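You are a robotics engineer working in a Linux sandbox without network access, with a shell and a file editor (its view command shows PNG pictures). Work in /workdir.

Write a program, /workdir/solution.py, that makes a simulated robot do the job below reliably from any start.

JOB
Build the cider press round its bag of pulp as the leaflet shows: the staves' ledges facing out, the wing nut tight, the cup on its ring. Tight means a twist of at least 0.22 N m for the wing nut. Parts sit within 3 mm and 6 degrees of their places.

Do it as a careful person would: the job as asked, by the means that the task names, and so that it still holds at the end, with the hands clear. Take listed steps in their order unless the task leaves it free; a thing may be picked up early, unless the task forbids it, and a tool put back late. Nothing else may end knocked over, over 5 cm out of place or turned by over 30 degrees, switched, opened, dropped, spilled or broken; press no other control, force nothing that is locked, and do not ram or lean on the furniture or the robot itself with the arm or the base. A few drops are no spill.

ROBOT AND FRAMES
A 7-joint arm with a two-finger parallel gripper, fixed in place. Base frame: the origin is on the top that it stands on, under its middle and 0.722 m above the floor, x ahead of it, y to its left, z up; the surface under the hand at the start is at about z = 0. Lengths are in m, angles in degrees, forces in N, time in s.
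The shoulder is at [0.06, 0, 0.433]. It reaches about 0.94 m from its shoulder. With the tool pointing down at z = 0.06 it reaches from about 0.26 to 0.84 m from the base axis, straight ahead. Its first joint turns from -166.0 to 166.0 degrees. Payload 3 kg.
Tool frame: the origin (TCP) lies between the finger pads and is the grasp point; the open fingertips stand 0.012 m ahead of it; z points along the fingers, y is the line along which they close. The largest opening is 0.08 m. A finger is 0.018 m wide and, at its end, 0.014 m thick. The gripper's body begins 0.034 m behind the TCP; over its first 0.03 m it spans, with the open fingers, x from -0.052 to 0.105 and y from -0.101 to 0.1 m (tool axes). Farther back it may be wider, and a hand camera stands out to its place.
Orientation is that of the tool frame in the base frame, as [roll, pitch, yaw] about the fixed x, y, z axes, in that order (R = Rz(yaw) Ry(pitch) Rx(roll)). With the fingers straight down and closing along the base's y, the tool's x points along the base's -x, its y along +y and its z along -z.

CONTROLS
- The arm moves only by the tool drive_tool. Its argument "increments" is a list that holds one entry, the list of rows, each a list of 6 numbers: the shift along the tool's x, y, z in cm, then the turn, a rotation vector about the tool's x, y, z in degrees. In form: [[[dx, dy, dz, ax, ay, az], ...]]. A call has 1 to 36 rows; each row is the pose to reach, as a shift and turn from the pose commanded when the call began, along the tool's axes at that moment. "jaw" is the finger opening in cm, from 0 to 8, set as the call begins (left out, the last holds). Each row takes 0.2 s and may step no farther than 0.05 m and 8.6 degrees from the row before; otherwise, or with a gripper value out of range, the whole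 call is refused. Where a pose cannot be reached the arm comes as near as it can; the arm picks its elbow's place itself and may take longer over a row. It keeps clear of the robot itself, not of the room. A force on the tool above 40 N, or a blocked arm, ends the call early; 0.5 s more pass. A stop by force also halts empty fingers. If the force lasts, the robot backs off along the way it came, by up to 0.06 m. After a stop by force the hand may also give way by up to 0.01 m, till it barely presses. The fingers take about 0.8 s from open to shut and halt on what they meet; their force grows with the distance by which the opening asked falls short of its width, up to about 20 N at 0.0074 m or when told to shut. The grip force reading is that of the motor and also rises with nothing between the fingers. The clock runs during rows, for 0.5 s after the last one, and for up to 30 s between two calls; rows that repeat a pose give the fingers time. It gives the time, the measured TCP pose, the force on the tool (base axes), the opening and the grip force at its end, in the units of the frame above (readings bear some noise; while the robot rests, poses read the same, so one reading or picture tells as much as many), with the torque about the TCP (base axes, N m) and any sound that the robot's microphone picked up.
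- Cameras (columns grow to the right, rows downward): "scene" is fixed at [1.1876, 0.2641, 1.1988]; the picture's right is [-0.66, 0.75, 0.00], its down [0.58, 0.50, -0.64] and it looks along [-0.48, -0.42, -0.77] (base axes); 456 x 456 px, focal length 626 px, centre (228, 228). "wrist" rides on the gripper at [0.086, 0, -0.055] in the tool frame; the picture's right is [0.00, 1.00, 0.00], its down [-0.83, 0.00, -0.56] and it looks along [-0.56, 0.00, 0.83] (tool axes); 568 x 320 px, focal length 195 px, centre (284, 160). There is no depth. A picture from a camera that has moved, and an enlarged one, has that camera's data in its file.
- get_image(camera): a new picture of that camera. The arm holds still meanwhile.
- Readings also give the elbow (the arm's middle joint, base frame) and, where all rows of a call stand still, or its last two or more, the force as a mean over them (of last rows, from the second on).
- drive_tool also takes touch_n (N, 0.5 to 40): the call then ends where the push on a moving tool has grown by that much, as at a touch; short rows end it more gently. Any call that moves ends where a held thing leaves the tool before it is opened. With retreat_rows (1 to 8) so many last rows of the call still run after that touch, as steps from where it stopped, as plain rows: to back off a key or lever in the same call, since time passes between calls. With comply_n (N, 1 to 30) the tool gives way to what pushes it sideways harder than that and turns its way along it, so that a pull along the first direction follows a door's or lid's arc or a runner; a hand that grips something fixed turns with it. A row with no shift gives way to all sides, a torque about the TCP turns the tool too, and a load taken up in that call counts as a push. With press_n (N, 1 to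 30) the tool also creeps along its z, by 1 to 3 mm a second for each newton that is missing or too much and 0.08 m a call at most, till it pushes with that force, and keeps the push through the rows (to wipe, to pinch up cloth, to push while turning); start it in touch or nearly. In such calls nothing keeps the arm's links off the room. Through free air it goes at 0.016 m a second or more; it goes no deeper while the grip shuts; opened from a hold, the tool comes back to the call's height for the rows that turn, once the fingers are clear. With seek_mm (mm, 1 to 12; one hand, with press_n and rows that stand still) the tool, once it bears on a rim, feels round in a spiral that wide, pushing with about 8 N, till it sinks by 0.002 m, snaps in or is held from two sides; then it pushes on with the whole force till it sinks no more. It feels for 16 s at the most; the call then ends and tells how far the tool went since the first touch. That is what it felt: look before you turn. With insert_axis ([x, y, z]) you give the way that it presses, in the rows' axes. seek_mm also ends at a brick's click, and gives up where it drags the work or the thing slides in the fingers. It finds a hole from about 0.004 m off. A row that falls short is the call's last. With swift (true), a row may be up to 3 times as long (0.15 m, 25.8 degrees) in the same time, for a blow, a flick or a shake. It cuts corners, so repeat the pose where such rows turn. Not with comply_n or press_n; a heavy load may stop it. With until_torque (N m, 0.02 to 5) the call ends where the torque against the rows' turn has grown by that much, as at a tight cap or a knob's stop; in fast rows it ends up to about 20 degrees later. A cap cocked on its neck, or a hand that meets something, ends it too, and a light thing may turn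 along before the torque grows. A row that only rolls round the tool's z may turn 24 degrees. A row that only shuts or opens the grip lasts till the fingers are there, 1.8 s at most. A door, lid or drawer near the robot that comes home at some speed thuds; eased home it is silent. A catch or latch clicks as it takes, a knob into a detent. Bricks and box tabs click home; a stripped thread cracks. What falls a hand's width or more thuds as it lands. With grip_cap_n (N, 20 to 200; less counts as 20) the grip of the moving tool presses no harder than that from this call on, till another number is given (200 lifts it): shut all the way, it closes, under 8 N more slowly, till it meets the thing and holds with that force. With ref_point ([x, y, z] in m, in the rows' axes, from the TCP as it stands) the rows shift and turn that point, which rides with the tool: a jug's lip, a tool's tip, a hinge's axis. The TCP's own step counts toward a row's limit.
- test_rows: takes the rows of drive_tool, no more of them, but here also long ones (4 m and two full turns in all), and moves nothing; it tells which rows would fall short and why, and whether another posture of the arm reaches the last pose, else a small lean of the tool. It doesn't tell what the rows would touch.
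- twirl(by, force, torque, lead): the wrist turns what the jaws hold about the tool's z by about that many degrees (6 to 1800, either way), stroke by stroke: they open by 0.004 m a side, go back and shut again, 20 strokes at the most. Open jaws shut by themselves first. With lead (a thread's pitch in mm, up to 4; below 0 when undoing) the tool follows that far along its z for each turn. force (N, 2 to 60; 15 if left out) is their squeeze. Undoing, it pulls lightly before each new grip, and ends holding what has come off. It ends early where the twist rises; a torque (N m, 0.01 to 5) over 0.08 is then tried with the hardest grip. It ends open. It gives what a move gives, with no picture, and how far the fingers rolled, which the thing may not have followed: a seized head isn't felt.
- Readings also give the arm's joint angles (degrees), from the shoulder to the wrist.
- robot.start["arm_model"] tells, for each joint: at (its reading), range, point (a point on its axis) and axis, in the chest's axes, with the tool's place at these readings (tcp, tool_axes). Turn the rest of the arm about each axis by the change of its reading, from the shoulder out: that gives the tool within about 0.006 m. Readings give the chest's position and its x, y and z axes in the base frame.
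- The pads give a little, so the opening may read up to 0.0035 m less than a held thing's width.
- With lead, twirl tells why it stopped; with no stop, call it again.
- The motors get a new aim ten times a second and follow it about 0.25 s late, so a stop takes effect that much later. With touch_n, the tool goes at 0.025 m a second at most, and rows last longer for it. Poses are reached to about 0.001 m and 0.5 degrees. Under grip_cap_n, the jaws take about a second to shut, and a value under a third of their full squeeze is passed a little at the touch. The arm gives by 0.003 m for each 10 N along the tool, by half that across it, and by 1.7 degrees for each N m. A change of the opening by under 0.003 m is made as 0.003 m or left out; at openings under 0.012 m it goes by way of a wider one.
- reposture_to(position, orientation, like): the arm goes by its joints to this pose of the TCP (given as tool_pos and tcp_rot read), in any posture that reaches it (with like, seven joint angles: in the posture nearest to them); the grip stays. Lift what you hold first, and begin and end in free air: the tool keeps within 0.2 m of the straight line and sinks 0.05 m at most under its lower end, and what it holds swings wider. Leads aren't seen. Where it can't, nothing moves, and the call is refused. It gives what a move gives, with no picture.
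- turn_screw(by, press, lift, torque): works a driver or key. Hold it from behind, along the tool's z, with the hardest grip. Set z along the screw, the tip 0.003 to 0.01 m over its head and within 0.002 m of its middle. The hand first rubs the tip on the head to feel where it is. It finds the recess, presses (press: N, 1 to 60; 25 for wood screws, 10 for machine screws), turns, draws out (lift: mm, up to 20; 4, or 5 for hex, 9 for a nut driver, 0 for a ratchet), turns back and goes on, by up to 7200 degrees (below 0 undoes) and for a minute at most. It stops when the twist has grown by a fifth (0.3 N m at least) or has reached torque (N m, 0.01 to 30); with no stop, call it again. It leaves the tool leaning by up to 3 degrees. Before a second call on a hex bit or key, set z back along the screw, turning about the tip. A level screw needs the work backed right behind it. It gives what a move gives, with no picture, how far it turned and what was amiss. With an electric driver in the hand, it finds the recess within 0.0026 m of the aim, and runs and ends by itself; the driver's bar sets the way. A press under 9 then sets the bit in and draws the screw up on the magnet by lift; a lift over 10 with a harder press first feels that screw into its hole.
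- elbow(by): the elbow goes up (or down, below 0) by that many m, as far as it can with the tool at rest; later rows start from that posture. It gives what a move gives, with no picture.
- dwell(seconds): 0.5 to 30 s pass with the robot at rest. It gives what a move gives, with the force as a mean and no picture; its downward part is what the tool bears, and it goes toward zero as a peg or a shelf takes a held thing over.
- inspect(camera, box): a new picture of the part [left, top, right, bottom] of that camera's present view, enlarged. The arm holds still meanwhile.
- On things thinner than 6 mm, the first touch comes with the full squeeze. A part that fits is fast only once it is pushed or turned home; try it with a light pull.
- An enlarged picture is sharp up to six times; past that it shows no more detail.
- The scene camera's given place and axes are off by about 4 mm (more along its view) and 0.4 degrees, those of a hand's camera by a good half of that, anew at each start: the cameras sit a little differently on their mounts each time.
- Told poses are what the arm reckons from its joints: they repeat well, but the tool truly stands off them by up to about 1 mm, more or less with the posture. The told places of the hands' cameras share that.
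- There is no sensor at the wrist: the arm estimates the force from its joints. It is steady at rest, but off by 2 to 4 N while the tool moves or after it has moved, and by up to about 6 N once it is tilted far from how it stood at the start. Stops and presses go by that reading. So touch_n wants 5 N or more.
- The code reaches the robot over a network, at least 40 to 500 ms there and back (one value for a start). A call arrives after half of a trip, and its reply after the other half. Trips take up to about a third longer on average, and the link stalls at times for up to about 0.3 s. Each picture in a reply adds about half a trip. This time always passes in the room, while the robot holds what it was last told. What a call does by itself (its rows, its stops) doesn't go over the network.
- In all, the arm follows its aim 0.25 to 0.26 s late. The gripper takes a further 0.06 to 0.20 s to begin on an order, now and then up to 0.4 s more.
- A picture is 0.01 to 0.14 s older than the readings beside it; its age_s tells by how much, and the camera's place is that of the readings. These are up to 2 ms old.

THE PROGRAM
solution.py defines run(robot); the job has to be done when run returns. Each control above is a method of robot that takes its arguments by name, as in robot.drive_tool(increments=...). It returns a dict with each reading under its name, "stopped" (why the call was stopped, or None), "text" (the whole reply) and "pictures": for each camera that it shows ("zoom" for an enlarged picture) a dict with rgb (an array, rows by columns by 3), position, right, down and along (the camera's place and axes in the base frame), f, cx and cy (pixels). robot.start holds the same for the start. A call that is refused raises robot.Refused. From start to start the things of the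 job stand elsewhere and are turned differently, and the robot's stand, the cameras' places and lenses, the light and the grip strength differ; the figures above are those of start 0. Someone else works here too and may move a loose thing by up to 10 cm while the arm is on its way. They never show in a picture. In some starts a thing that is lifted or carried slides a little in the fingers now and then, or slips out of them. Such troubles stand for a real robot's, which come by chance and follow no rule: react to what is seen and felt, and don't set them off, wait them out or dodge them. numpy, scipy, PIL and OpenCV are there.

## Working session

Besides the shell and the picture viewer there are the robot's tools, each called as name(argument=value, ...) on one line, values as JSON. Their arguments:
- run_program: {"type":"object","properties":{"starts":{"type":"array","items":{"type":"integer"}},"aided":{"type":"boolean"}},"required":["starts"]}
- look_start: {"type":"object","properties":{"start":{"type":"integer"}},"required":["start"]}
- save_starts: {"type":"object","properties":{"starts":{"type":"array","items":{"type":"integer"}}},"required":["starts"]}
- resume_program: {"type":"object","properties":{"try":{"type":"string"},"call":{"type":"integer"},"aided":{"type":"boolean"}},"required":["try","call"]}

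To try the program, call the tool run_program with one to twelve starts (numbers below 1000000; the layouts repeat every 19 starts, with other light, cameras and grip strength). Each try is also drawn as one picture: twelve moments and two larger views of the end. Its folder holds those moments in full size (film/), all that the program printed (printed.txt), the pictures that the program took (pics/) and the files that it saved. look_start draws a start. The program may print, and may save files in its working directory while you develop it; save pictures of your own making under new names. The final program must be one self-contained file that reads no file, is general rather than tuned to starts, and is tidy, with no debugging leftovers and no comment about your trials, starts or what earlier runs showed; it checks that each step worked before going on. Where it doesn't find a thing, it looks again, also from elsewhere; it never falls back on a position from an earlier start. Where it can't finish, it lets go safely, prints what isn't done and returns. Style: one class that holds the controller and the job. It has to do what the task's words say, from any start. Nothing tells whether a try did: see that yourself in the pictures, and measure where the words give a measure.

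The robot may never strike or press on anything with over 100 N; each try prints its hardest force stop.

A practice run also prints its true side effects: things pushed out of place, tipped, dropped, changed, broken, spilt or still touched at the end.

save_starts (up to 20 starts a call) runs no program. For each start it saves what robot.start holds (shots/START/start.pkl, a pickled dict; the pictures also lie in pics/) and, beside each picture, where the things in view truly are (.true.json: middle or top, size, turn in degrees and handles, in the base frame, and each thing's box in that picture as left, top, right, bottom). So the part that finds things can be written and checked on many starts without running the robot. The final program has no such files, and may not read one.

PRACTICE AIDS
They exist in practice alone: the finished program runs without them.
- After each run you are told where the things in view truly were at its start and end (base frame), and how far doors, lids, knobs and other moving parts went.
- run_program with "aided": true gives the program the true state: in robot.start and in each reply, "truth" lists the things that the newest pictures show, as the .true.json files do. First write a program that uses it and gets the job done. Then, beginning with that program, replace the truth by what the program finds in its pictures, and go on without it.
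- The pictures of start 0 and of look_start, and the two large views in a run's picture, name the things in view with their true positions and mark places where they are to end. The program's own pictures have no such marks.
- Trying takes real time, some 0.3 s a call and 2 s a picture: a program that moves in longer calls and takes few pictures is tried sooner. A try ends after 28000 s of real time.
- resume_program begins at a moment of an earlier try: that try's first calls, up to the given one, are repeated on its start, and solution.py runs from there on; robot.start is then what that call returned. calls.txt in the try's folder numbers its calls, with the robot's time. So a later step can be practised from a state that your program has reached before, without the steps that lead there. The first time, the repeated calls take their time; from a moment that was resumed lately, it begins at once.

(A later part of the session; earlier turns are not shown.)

run_program(starts=[111,112,113,114,115,116,117,118,119,120,121,122])

```text
start 111: the program ran to its end; ended at 1563 s after 923 calls; force stops 0; side effects: none; picture: runs/042_start111/film.png
truly, at the start (base frame, m): press stand middle [0.296, 0.34, 0.12], turned -91.0 degrees; stave middle [0.141, 0.632, 0.062], turned 146.0 degrees; stave middle [0.184, 0.809, 0.062], turned 52.0 degrees; stave middle [0.273, 0.493, 0.062], turned -116.0 degrees; stave middle [0.431, 0.427, 0.062], turned -36.0 degrees; stave middle [0.222, 0.576, 0.062], turned -58.0 degrees; stave middle [0.339, 0.771, 0.062], turned 22.0 degrees; stave middle [0.141, 0.543, 0.062], turned 32.0 degrees; stave middle [0.266, 0.778, 0.062], turned 115.0 degrees; hoop middle [0.425, 0.619, 0.017], turned -50.0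 degrees; half plate middle [0.142, 0.334, 0.023], turned 7.0 degrees; half plate middle [0.226, 0.108, 0.023], turned 172.0 degrees; packing block middle [0.294, 0.132, 0.019], turned -91.0 degrees; packing block middle [0.39, 0.16, 0.019], turned 36.0 degrees; iron disc middle [0.179, -0.02, 0.015], turned -91.0 degrees; enamel cup middle [0.265, -0.119, 0.027], turned -17.0 degrees
truly, at the end (base frame, m): press stand middle [0.296, 0.34, 0.12], turned -92.0 degrees; stave middle [0.299, 0.427, 0.128], turned 178.0 degrees; stave middle [0.358, 0.366, 0.128], turned 88.0 degrees; stave middle [0.339, 0.323, 0.128], turned 44.0 degrees; stave middle [0.253, 0.326, 0.128], turned -47.0 degrees; stave middle [0.237, 0.369, 0.128], turned -92.0 degrees; stave middle [0.295, 0.307, 0.128], turned -2.0 degrees; stave middle [0.341, 0.408, 0.128], turned 133.0 degrees; stave middle [0.256, 0.411, 0.128], turned -137.0 degrees; hoop middle [0.297, 0.366, 0.166], turned 89.0 degrees; half plate middle [0.296, 0.338, 0.169], turned -92.0 degrees; half plate middle [0.298, 0.397, 0.169], turned 89.0 degrees; packing block middle [0.28, 0.367, 0.193], turned 88.0 degrees; packing block middle [0.315, 0.367, 0.193], turned -91.0 degrees; iron disc middle [0.297, 0.366, 0.209], turned -18.0 degrees; enamel cup middle [0.294, 0.252, 0.045], turned -31.0 degrees
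Setback: the hoop slid in the fingers.
Setback: the half plate slid in the fingers.
The press is built and its wing nut is tight.

start 112: the program ran to its end; ended at 1311 s after 946 calls; force stops 0; side effects: none; picture: runs/042_start112/film.png
truly, at the start (base frame, m): press stand middle [0.299, 0.347, 0.12], turned -90.0 degrees; stave middle [0.181, 0.775, 0.062], turned -155.0 degrees; stave middle [0.161, 0.699, 0.062], turned 162.0 degrees; stave middle [0.29, 0.772, 0.062], turned 180.0 degrees; stave middle [0.337, 0.516, 0.062], turned 5.0 degrees; stave middle [0.234, 0.501, 0.062], turned -33.0 degrees; stave middle [0.282, 0.808, 0.062], turned -99.0 degrees; stave middle [0.067, 0.77, 0.007], turned -99.0 degrees; stave middle [0.171, 0.368, 0.062], turned -118.0 degrees; hoop middle [0.422, 0.695, 0.017], turned -108.0 degrees; half plate middle [0.209, 0.156, 0.023], turned -90.0 degrees; half plate middle [0.122, 0.27, 0.021], turned 128.0 degrees; packing block middle [0.301, 0.14, 0.019], turned -90.0 degrees; packing block middle [0.281, -0.017, 0.019], turned -166.0 degrees; iron disc middle [0.256, -0.104, 0.015], turned 113.0 degrees; enamel cup middle [0.406, -0.031, 0.027], turned 100.0 degrees
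truly, at the end (base frame, m): press stand middle [0.3, 0.347, 0.12], turned -90.0 degrees; stave middle [0.299, 0.315, 0.128], turned 0.0 degrees; stave middle [0.36, 0.375, 0.128], turned 90.0 degrees; stave middle [0.343, 0.417, 0.128], turned 134.0 degrees; stave middle [0.3, 0.435, 0.128], turned 180.0 degrees; stave middle [0.257, 0.418, 0.128], turned -135.0 degrees; stave middle [0.342, 0.332, 0.128], turned 44.0 degrees; stave middle [0.257, 0.333, 0.128], turned -45.0 degrees; stave middle [0.239, 0.375, 0.128], turned -90.0 degrees; hoop middle [0.3, 0.376, 0.166], turned 90.0 degrees; half plate middle [0.299, 0.346, 0.169], turned -91.0 degrees; half plate middle [0.301, 0.404, 0.169], turned 89.0 degrees; packing block middle [0.318, 0.375, 0.193], turned -92.0 degrees; packing block middle [0.283, 0.375, 0.193], turned -91.0 degrees; iron disc middle [0.3, 0.376, 0.209], turned 175.0 degrees; enamel cup middle [0.3, 0.258, 0.045], turned -135.0 degrees
The press is built and its wing nut is tight.

start 113: the program ran to its end; ended at 1683 s after 943 calls; force stops 0; side effects: none; picture: runs/042_start113/film.png
truly, at the start (base frame, m): press stand middle [0.453, 0.034, 0.12], turned -135.0 degrees; stave middle [0.63, 0.318, 0.062], turned -120.0 degrees; stave middle [0.368, 0.16, 0.062], turned 69.0 degrees; stave middle [0.437, 0.206, 0.062], turned -146.0 degrees; stave middle [0.252, 0.165, 0.016], turned -29.0 degrees; stave middle [0.54, 0.34, 0.062], turned -94.0 degrees; stave middle [0.699, 0.428, 0.062], turned 46.0 degrees; stave middle [0.428, 0.323, 0.016], turned -158.0 degrees; stave middle [0.66, 0.366, 0.062], turned -113.0 degrees; hoop middle [0.797, 0.293, 0.017], turned 20.0 degrees; half plate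 middle [0.078, -0.241, 0.023], turned -63.0 degrees; half plate middle [0.194, -0.094, 0.023], turned -135.0 degrees; packing block middle [0.281, -0.056, 0.019], turned -80.0 degrees; packing block middle [0.251, 0.051, 0.019], turned 50.0 degrees; iron disc middle [0.38, -0.172, 0.015], turned 23.0 degrees; enamel cup middle [0.19, -0.187, 0.027], turned -135.0 degrees
truly, at the end (base frame, m): press stand middle [0.453, 0.034, 0.12], turned -135.0 degrees; stave middle [0.515, 0.096, 0.128], turned 135.0 degrees; stave middle [0.473, 0.114, 0.128], turned 180.0 degrees; stave middle [0.472, -0.007, 0.128], turned 0.0 degrees; stave middle [0.412, 0.054, 0.128], turned -90.0 degrees; stave middle [0.43, 0.097, 0.128], turned -135.0 degrees; stave middle [0.429, 0.011, 0.128], turned -45.0 degrees; stave middle [0.533, 0.054, 0.128], turned 90.0 degrees; stave middle [0.515, 0.011, 0.128], turned 45.0 degrees; hoop middle [0.472, 0.052, 0.166], turned -135.0 degrees; half plate middle [0.492, 0.075, 0.169], turned 45.0 degrees; half plate middle [0.452, 0.032, 0.169], turned -135.0 degrees; packing block middle [0.485, 0.041, 0.193], turned 45.0 degrees; packing block middle [0.46, 0.068, 0.193], turned 45.0 degrees; iron disc middle [0.472, 0.054, 0.209], turned -15.0 degrees; enamel cup middle [0.389, -0.028, 0.045], turned -151.0 degrees
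Setback: a part was not where it had been.
The press is built and its wing nut is tight.

start 114: the program ran to its end; ended at 1488 s after 1074 calls; force stops 0; side effects: none; picture: runs/042_start114/film.png
truly, at the start (base frame, m): press stand middle [0.39, -0.298, 0.12], turned 179.0 degrees; stave middle [0.863, -0.202, 0.062], turned -141.0 degrees; stave middle [0.489, -0.188, 0.062], turned 172.0 degrees; stave middle [0.526, -0.436, 0.062], turned 2.0 degrees; stave middle [0.622, -0.453, 0.062], turned -120.0 degrees; stave middle [0.596, -0.068, 0.007], turned 180.0 degrees; stave middle [0.751, -0.128, 0.053], turned -167.0 degrees; stave middle [0.708, -0.386, 0.062], turned 76.0 degrees; stave middle [0.537, -0.07, 0.007], turned -28.0 degrees; hoop middle [0.816, -0.361, 0.017], turned 86.0 degrees; half plate middle [0.2, -0.204, 0.023], turned 179.0 degrees; half plate middle [0.118, -0.203, 0.023], turned 179.0 degrees; packing block middle [-0.005, -0.281, 0.019], turned -7.0 degrees; packing block middle [0.142, -0.363, 0.019], turned 113.0 degrees; iron disc middle [0.03, -0.181, 0.015], turned 179.0 degrees; enamel cup middle [0.327, -0.141, 0.027], turned -73.0 degrees
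truly, at the end (base frame, m): press stand middle [0.391, -0.298, 0.12], turned 179.0 degrees; stave middle [0.358, -0.297, 0.128], turned -91.0 degrees; stave middle [0.46, -0.341, 0.128], turned 44.0 degrees; stave middle [0.374, -0.34, 0.128], turned -46.0 degrees; stave middle [0.478, -0.299, 0.128], turned 89.0 degrees; stave middle [0.461, -0.256, 0.128], turned 134.0 degrees; stave middle [0.42, -0.238, 0.128], turned 178.0 degrees; stave middle [0.418, -0.358, 0.128], turned -1.0 degrees; stave middle [0.377, -0.254, 0.128], turned -136.0 degrees; hoop middle [0.416, -0.299, 0.166], turned 179.0 degrees; half plate middle [0.39, -0.297, 0.169], turned 178.0 degrees; half plate middle [0.447, -0.3, 0.169], turned -1.0 degrees; packing block middle [0.419, -0.281, 0.193], turned 179.0 degrees; packing block middle [0.419, -0.317, 0.193], turned 179.0 degrees; iron disc middle [0.417, -0.298, 0.209], turned -79.0 degrees; enamel cup middle [0.302, -0.297, 0.045], turned 54.0 degrees
Setback: the stave slipped out of the fingers.
Setback: the stave slipped out of the fingers.
Setback: the hoop slipped out of the fingers.
Setback: the half plate slid in the fingers.
Setback: the half plate slid in the fingers.
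The press is built and its wing nut is tight.

start 115: the program ran to its end; ended at 1432 s after 985 calls; force stops 0; side effects: none; picture: runs/042_start115/film.png
truly, at the start (base frame, m): press stand middle [0.292, 0.252, 0.12], turned -91.0 degrees; stave middle [0.151, 0.363, 0.062], turned -87.0 degrees; stave middle [0.275, 0.6, 0.062], turned -80.0 degrees; stave middle [0.409, 0.333, 0.062], turned -107.0 degrees; stave middle [0.134, 0.279, 0.062], turned 82.0 degrees; stave middle [0.154, 0.672, 0.062], turned -146.0 degrees; stave middle [0.282, 0.681, 0.062], turned -180.0 degrees; stave middle [0.06, 0.488, 0.007], turned 106.0 degrees; stave middle [0.217, 0.669, 0.062], turned -57.0 degrees; hoop middle [0.419, 0.589, 0.017], turned 19.0 degrees; half plate middle [0.198, 0.062, 0.023], turned -91.0 degrees; half plate middle [0.197, -0.02, 0.023], turned -91.0 degrees; packing block middle [0.277, -0.011, 0.019], turned -90.0 degrees; packing block middle [0.323, 0.096, 0.019], turned 6.0 degrees; iron disc middle [0.048, 0.274, 0.006], turned -62.0 degrees; enamel cup middle [0.264, -0.153, 0.027], turned -35.0 degrees
truly, at the end (base frame, m): press stand middle [0.292, 0.252, 0.12], turned -91.0 degrees; stave middle [0.334, 0.236, 0.128], turned 45.0 degrees; stave middle [0.231, 0.281, 0.128], turned -91.0 degrees; stave middle [0.335, 0.322, 0.128], turned 134.0 degrees; stave middle [0.249, 0.238, 0.128], turned -47.0 degrees; stave middle [0.293, 0.34, 0.128], turned 179.0 degrees; stave middle [0.291, 0.219, 0.128], turned -1.0 degrees; stave middle [0.25, 0.323, 0.128], turned -136.0 degrees; stave middle [0.352, 0.279, 0.128], turned 89.0 degrees; hoop middle [0.292, 0.278, 0.166], turned -91.0 degrees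; half plate middle [0.292, 0.25, 0.169], turned -91.0 degrees; half plate middle [0.292, 0.308, 0.169], turned 90.0 degrees; packing block middle [0.31, 0.278, 0.193], turned 89.0 degrees; packing block middle [0.273, 0.279, 0.193], turned 90.0 degrees; iron disc middle [0.293, 0.28, 0.209], turned -62.0 degrees; enamel cup middle [0.289, 0.163, 0.045], turned -29.0 degrees
Setback: the hoop slid in the fingers.
The press is built and its wing nut is tight.

start 116: the program ran to its end; ended at 1540 s after 934 calls; force stops 0; side effects: none; picture: runs/042_start116/film.png
truly, at the start (base frame, m): press stand middle [0.152, 0.377, 0.118], turned 159.0 degrees; stave middle [0.137, 0.699, 0.062], turned -136.0 degrees; stave middle [0.331, 0.771, 0.062], turned 49.0 degrees; stave middle [0.268, 0.782, 0.062], turned 2.0 degrees; stave middle [0.201, 0.775, 0.062], turned 0.0 degrees; stave middle [0.201, 0.648, 0.062], turned -74.0 degrees; stave middle [0.39, 0.529, 0.062], turned -136.0 degrees; stave middle [0.391, 0.426, 0.062], turned 139.0 degrees; stave middle [0.375, 0.473, 0.062], turned 90.0 degrees; hoop middle [0.348, 0.647, 0.017], turned -90.0 degrees; half plate middle [0.188, 0.206, 0.023], turned -102.0 degrees; half plate middle [0.195, 0.082, 0.023], turned -90.0 degrees; packing block middle [0.355, 0.353, 0.019], turned 77.0 degrees; packing block middle [0.392, 0.156, 0.019], turned 70.0 degrees; iron disc middle [0.294, -0.092, 0.015], turned 28.0 degrees; enamel cup middle [0.307, 0.184, 0.027], turned -108.0 degrees
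truly, at the end (base frame, m): press stand middle [0.152, 0.378, 0.118], turned 159.0 degrees; stave middle [0.199, 0.424, 0.127], turned 159.0 degrees; stave middle [0.121, 0.39, 0.125], turned -111.0 degrees; stave middle [0.156, 0.311, 0.126], turned -21.0 degrees; stave middle [0.234, 0.347, 0.128], turned 69.0 degrees; stave middle [0.122, 0.343, 0.125], turned -66.0 degrees; stave middle [0.202, 0.313, 0.127], turned 24.0 degrees; stave middle [0.153, 0.423, 0.125], turned -157.0 degrees; stave middle [0.232, 0.393, 0.128], turned 114.0 degrees; hoop middle [0.175, 0.369, 0.165], turned -22.0 degrees; half plate middle [0.147, 0.378, 0.167], turned 159.0 degrees; half plate middle [0.202, 0.357, 0.168], turned -21.0 degrees; packing block middle [0.168, 0.35, 0.191], turned -21.0 degrees; packing block middle [0.182, 0.385, 0.192], turned 159.0 degrees; iron disc middle [0.174, 0.368, 0.207], turned 140.0 degrees; enamel cup middle [0.07, 0.41, 0.041], turned -35.0 degrees
The press is built and its wing nut is tight.

start 117: the program ran to its end; ended at 1163 s after 811 calls; force stops 1, the hardest at 40 N; side effects: none; picture: runs/042_start117/film.png
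truly, at the start (base frame, m): press stand middle [0.376, 0.208, 0.117], turned 145.0 degrees; stave middle [0.712, 0.418, 0.062], turned -50.0 degrees; stave middle [0.637, 0.179, 0.062], turned 83.0 degrees; stave middle [0.585, 0.059, 0.062], turned 49.0 degrees; stave middle [0.64, 0.039, 0.062], turned 38.0 degrees; stave middle [0.841, 0.412, 0.062], turned -3.0 degrees; stave middle [0.807, 0.457, 0.062], turned -65.0 degrees; stave middle [0.585, 0.486, 0.016], turned -147.0 degrees; stave middle [0.563, 0.14, 0.062], turned 16.0 degrees; hoop middle [0.812, 0.228, 0.017], turned -62.0 degrees; half plate middle [0.517, -0.018, 0.023], turned 55.0 degrees; packing block middle [0.383, -0.043, 0.019], turned -135.0 degrees; packing block middle [0.394, -0.158, 0.019], turned 47.0 degrees; iron disc middle [0.191, -0.194, 0.015], turned 61.0 degrees; enamel cup middle [0.262, -0.065, 0.027], turned 177.0 degrees; wing nut middle [0.286, -0.264, 0.022], turned -137.0 degrees
truly, at the end (base frame, m): press stand middle [0.375, 0.21, 0.117], turned 145.0 degrees; stave middle [0.348, 0.229, 0.123], turned -125.0 degrees; stave middle [0.363, 0.145, 0.125], turned -35.0 degrees; stave middle [0.338, 0.183, 0.124], turned -80.0 degrees; stave middle [0.432, 0.244, 0.125], turned 145.0 degrees; stave middle [0.457, 0.205, 0.126], turned 100.0 degrees; stave middle [0.447, 0.16, 0.128], turned 55.0 degrees; stave middle [0.387, 0.254, 0.123], turned -170.0 degrees; stave middle [0.408, 0.135, 0.127], turned 10.0 degrees; hoop middle [0.395, 0.197, 0.163], turned 145.0 degrees; half plate middle [0.419, 0.179, 0.168], turned -35.0 degrees; half plate middle [0.371, 0.213, 0.165], turned 145.0 degrees; packing block middle [0.384, 0.181, 0.19], turned -35.0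 degrees; packing block middle [0.405, 0.21, 0.19], turned -34.0 degrees; iron disc middle [0.394, 0.197, 0.206], turned -143.0 degrees; enamel cup middle [0.304, 0.258, 0.038], turned -86.0 degrees
The press is built and its wing nut is tight.

start 118: the program ran to its end; ended at 1371 s after 1005 calls; force stops 1, the hardest at 40 N; side effects: none; picture: runs/042_start118/film.png
truly, at the start (base frame, m): press stand middle [0.472, 0.158, 0.12], turned 104.0 degrees; stave middle [0.732, 0.325, 0.062], turned -96.0 degrees; stave middle [0.73, 0.502, 0.062], turned -27.0 degrees; stave middle [0.642, 0.244, 0.062], turned -120.0 degrees; stave middle [0.664, 0.07, 0.062], turned 81.0 degrees; stave middle [0.572, 0.484, 0.007], turned 19.0 degrees; stave middle [0.769, 0.376, 0.062], turned 121.0 degrees; stave middle [0.691, 0.491, 0.062], turned -21.0 degrees; stave middle [0.677, 0.336, 0.062], turned -130.0 degrees; hoop middle [0.815, 0.196, 0.017], turned 172.0 degrees; half plate middle [0.324, 0.028, 0.023], turned -134.0 degrees; half plate middle [0.267, -0.03, 0.023], turned -134.0 degrees; packing block middle [0.376, -0.236, 0.019], turned 42.0 degrees; packing block middle [0.47, -0.108, 0.019], turned -128.0 degrees; iron disc middle [0.171, -0.192, 0.015], turned 50.0 degrees; enamel cup middle [0.264, -0.123, 0.027], turned -134.0 degrees
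truly, at the end (base frame, m): press stand middle [0.474, 0.157, 0.12], turned 103.0 degrees; stave middle [0.493, 0.071, 0.128], turned 13.0 degrees; stave middle [0.467, 0.189, 0.128], turned -167.0 degrees; stave middle [0.429, 0.163, 0.128], turned -122.0 degrees; stave middle [0.448, 0.079, 0.128], turned -32.0 degrees; stave middle [0.512, 0.181, 0.128], turned 148.0 degrees; stave middle [0.531, 0.098, 0.128], turned 58.0 degrees; stave middle [0.421, 0.117, 0.128], turned -77.0 degrees; stave middle [0.539, 0.144, 0.128], turned 103.0 degrees; hoop middle [0.48, 0.131, 0.166], turned 103.0 degrees; half plate middle [0.476, 0.158, 0.169], turned 102.0 degrees; half plate middle [0.487, 0.102, 0.169], turned -77.0 degrees; packing block middle [0.5, 0.135, 0.193], turned 103.0 degrees; packing block middle [0.464, 0.126, 0.193], turned 102.0 degrees; iron disc middle [0.481, 0.131, 0.209], turned 87.0 degrees; enamel cup middle [0.453, 0.245, 0.045], turned -81.0 degrees
Setback: a hoop does not sit as it should.
Setback: a part was not where it had been.
The press is built and its wing nut is tight.

start 119: the program ran to its end; ended at 1576 s after 956 calls; force stops 0; side effects: none; picture: runs/042_start119/film.png
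truly, at the start (base frame, m): press stand middle [0.393, -0.304, 0.12], turned 180.0 degrees; stave middle [0.862, -0.275, 0.062], turned -174.0 degrees; stave middle [0.84, -0.225, 0.062], turned -105.0 degrees; stave middle [0.498, -0.068, 0.007], turned -13.0 degrees; stave middle [0.549, -0.269, 0.062], turned 109.0 degrees; stave middle [0.74, -0.164, 0.062], turned -74.0 degrees; stave middle [0.841, -0.313, 0.062], turned 46.0 degrees; stave middle [0.569, -0.094, 0.011], turned -44.0 degrees; stave middle [0.397, -0.166, 0.062], turned -17.0 degrees; hoop middle [0.643, -0.407, 0.017], turned 166.0 degrees; half plate middle [0.268, -0.134, 0.023], turned -180.0 degrees; half plate middle [0.144, -0.248, 0.023], turned 102.0 degrees; packing block middle [0.065, -0.343, 0.019], turned -89.0 degrees; packing block middle [0.126, -0.425, 0.019], turned 177.0 degrees; iron disc middle [-0.065, -0.236, 0.015], turned -169.0 degrees; enamel cup middle [0.011, -0.242, 0.027], turned 7.0 degrees
truly, at the end (base frame, m): press stand middle [0.393, -0.304, 0.12], turned 180.0 degrees; stave middle [0.463, -0.347, 0.128], turned 44.0 degrees; stave middle [0.36, -0.303, 0.128], turned -91.0 degrees; stave middle [0.378, -0.347, 0.128], turned -46.0 degrees; stave middle [0.481, -0.305, 0.128], turned 90.0 degrees; stave middle [0.42, -0.364, 0.128], turned 0.0 degrees; stave middle [0.463, -0.261, 0.128], turned 135.0 degrees; stave middle [0.421, -0.244, 0.128], turned -180.0 degrees; stave middle [0.378, -0.261, 0.128], turned -135.0 degrees; hoop middle [0.422, -0.305, 0.166], turned 1.0 degrees; half plate middle [0.392, -0.305, 0.169], turned 180.0 degrees; half plate middle [0.449, -0.305, 0.169], turned 0.0 degrees; packing block middle [0.421, -0.322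, 0.193], turned 0.0 degrees; packing block middle [0.421, -0.286, 0.193], turned 0.0 degrees; iron disc middle [0.42, -0.303, 0.209], turned 84.0 degrees; enamel cup middle [0.303, -0.303, 0.045], turned 35.0 degrees
Setback: the stave slid in the fingers.
Setback: the stave slid in the fingers.
Setback: the stave slid in the fingers.
Setback: the stave slipped out of the fingers.
Setback: the stave slid in the fingers.
Setback: a part was not where it had been.
Setback: the disc slipped out of the fingers.
The press is built and its wing nut is tight.

start 120: the program ran to its end; ended at 1353 s after 877 calls; force stops 0; side effects: none; picture: runs/042_start120/film.png
truly, at the start (base frame, m): press stand middle [0.3, 0.395, 0.12], turned -91.0 degrees; stave middle [0.302, 0.827, 0.062], turned -75.0 degrees; stave middle [0.147, 0.577, 0.062], turned -9.0 degrees; stave middle [0.143, 0.413, 0.062], turned -104.0 degrees; stave middle [0.181, 0.556, 0.062], turned 90.0 degrees; stave middle [0.075, 0.525, 0.016], turned -55.0 degrees; stave middle [0.303, 0.713, 0.062], turned -108.0 degrees; stave middle [0.4, 0.555, 0.062], turned -39.0 degrees; stave middle [0.175, 0.499, 0.062], turned 7.0 degrees; hoop middle [0.45, 0.708, 0.017], turned -117.0 degrees; half plate middle [0.14, 0.255, 0.023], turned -107.0 degrees; half plate middle [0.207, 0.122, 0.023], turned -91.0 degrees; packing block middle [0.392, 0.153, 0.019], turned -91.0 degrees; packing block middle [0.328, 0.134, 0.019], turned 129.0 degrees; iron disc middle [0.186, 0.033, 0.015], turned -91.0 degrees; enamel cup middle [0.145, 0.33, 0.027], turned -177.0 degrees
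truly, at the end (base frame, m): press stand middle [0.3, 0.394, 0.12], turned -91.0 degrees; stave middle [0.343, 0.464, 0.128], turned 134.0 degrees; stave middle [0.24, 0.423, 0.128], turned -91.0 degrees; stave middle [0.342, 0.379, 0.128], turned 44.0 degrees; stave middle [0.301, 0.482, 0.128], turned 179.0 degrees; stave middle [0.258, 0.465, 0.128], turned -136.0 degrees; stave middle [0.299, 0.362, 0.128], turned -1.0 degrees; stave middle [0.36, 0.421, 0.128], turned 89.0 degrees; stave middle [0.257, 0.38, 0.128], turned -45.0 degrees; hoop middle [0.3, 0.423, 0.166], turned 90.0 degrees; half plate middle [0.3, 0.451, 0.169], turned 90.0 degrees; half plate middle [0.3, 0.393, 0.169], turned -90.0 degrees; packing block middle [0.281, 0.422, 0.193], turned 90.0 degrees; packing block middle [0.317, 0.421, 0.193], turned -90.0 degrees; iron disc middle [0.299, 0.422, 0.209], turned 90.0 degrees; enamel cup middle [0.298, 0.305, 0.045], turned 15.0 degrees
Setback: the stave slid in the fingers.
The press is built and its wing nut is tight.

start 121: the program ran to its end; ended at 1506 s after 1052 calls; force stops 0; side effects: none; picture: runs/042_start121/film.png
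truly, at the start (base frame, m): press stand middle [0.349, 0.124, 0.119], turned -153.0 degrees; stave middle [0.744, 0.32, 0.062], turned -99.0 degrees; stave middle [0.509, 0.303, 0.062], turned 143.0 degrees; stave middle [0.49, 0.04, 0.062], turned 36.0 degrees; stave middle [0.537, 0.458, 0.007], turned -149.0 degrees; stave middle [0.698, 0.364, 0.062], turned -131.0 degrees; stave middle [0.529, 0.014, 0.062], turned -32.0 degrees; stave middle [0.673, 0.257, 0.062], turned -56.0 degrees; stave middle [0.523, 0.075, 0.062], turned 97.0 degrees; hoop middle [0.76, 0.129, 0.017], turned 5.0 degrees; half plate middle [0.24, -0.058, 0.023], turned -135.0 degrees; half plate middle [0.182, -0.115, 0.023], turned -135.0 degrees; packing block middle [0.417, -0.101, 0.019], turned 3.0 degrees; packing block middle [0.331, -0.222, 0.019], turned -30.0 degrees; iron disc middle [0.105, -0.164, 0.015], turned -135.0 degrees; enamel cup middle [0.156, -0.25, 0.027], turned -34.0 degrees
truly, at the end (base frame, m): press stand middle [0.349, 0.125, 0.119], turned -152.0 degrees; stave middle [0.32, 0.11, 0.126], turned -62.0 degrees; stave middle [0.426, 0.166, 0.126], turned 118.0 degrees; stave middle [0.43, 0.121, 0.127], turned 73.0 degrees; stave middle [0.315, 0.156, 0.125], turned -107.0 degrees; stave middle [0.401, 0.085, 0.127], turned 28.0 degrees; stave middle [0.344, 0.191, 0.125], turned -152.0 degrees; stave middle [0.39, 0.196, 0.125], turned 163.0 degrees; stave middle [0.355, 0.08, 0.127], turned -17.0 degrees; hoop middle [0.37, 0.139, 0.164], turned -152.0 degrees; half plate middle [0.346, 0.127, 0.167], turned -152.0 degrees; half plate middle [0.398, 0.153, 0.167], turned 28.0 degrees; packing block middle [0.38, 0.124, 0.192], turned 28.0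 degrees; packing block middle [0.363, 0.156, 0.191], turned -152.0 degrees; iron disc middle [0.371, 0.14, 0.207], turned -15.0 degrees; enamel cup middle [0.271, 0.082, 0.044], turned -70.0 degrees
Setback: a part was not where it had been.
Setback: the stave slid in the fingers.
Setback: a part was not where it had been.
Setback: the block slipped out of the fingers.
Setback: the wing nut slipped out of the fingers.
The press is built and its wing nut is tight.

start 122: the program ran to its end; ended at 1500 s after 930 calls; force stops 0; side effects: none; picture: runs/042_start122/film.png
truly, at the start (base frame, m): press stand middle [0.299, 0.347, 0.12], turned -90.0 degrees; stave middle [0.136, 0.78, 0.062], turned -128.0 degrees; stave middle [0.141, 0.672, 0.062], turned -163.0 degrees; stave middle [0.204, 0.812, 0.062], turned 122.0 degrees; stave middle [0.33, 0.568, 0.062], turned -164.0 degrees; stave middle [0.418, 0.543, 0.062], turned 41.0 degrees; stave middle [0.073, 0.464, 0.016], turned -26.0 degrees; stave middle [0.455, 0.426, 0.062], turned -40.0 degrees; stave middle [0.459, 0.619, 0.062], turned -8.0 degrees; hoop middle [0.351, 0.743, 0.017], turned 79.0 degrees; half plate middle [0.12, 0.294, 0.021], turned 89.0 degrees; half plate middle [0.209, 0.074, 0.023], turned -90.0 degrees; packing block middle [0.152, 0.377, 0.019], turned -110.0 degrees; packing block middle [0.389, 0.098, 0.019], turned -105.0 degrees; iron disc middle [0.266, -0.004, 0.015], turned 12.0 degrees; enamel cup middle [0.251, -0.104, 0.027], turned -12.0 degrees
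truly, at the end (base frame, m): press stand middle [0.299, 0.348, 0.12], turned -90.0 degrees; stave middle [0.299, 0.315, 0.128], turned 0.0 degrees; stave middle [0.299, 0.435, 0.128], turned 180.0 degrees; stave middle [0.342, 0.418, 0.128], turned 135.0 degrees; stave middle [0.342, 0.332, 0.128], turned 45.0 degrees; stave middle [0.239, 0.375, 0.128], turned -90.0 degrees; stave middle [0.257, 0.333, 0.128], turned -45.0 degrees; stave middle [0.257, 0.418, 0.128], turned -135.0 degrees; stave middle [0.36, 0.375, 0.128], turned 90.0 degrees; hoop middle [0.3, 0.375, 0.166], turned -89.0 degrees; half plate middle [0.3, 0.405, 0.169], turned 90.0 degrees; half plate middle [0.301, 0.345, 0.169], turned -89.0 degrees; packing block middle [0.281, 0.375, 0.193], turned 93.0 degrees; packing block middle [0.319, 0.375, 0.193], turned 92.0 degrees; iron disc middle [0.3, 0.374, 0.209], turned 71.0 degrees; enamel cup middle [0.299, 0.258, 0.045], turned -10.0 degrees
The press is built and its wing nut is tight.
```

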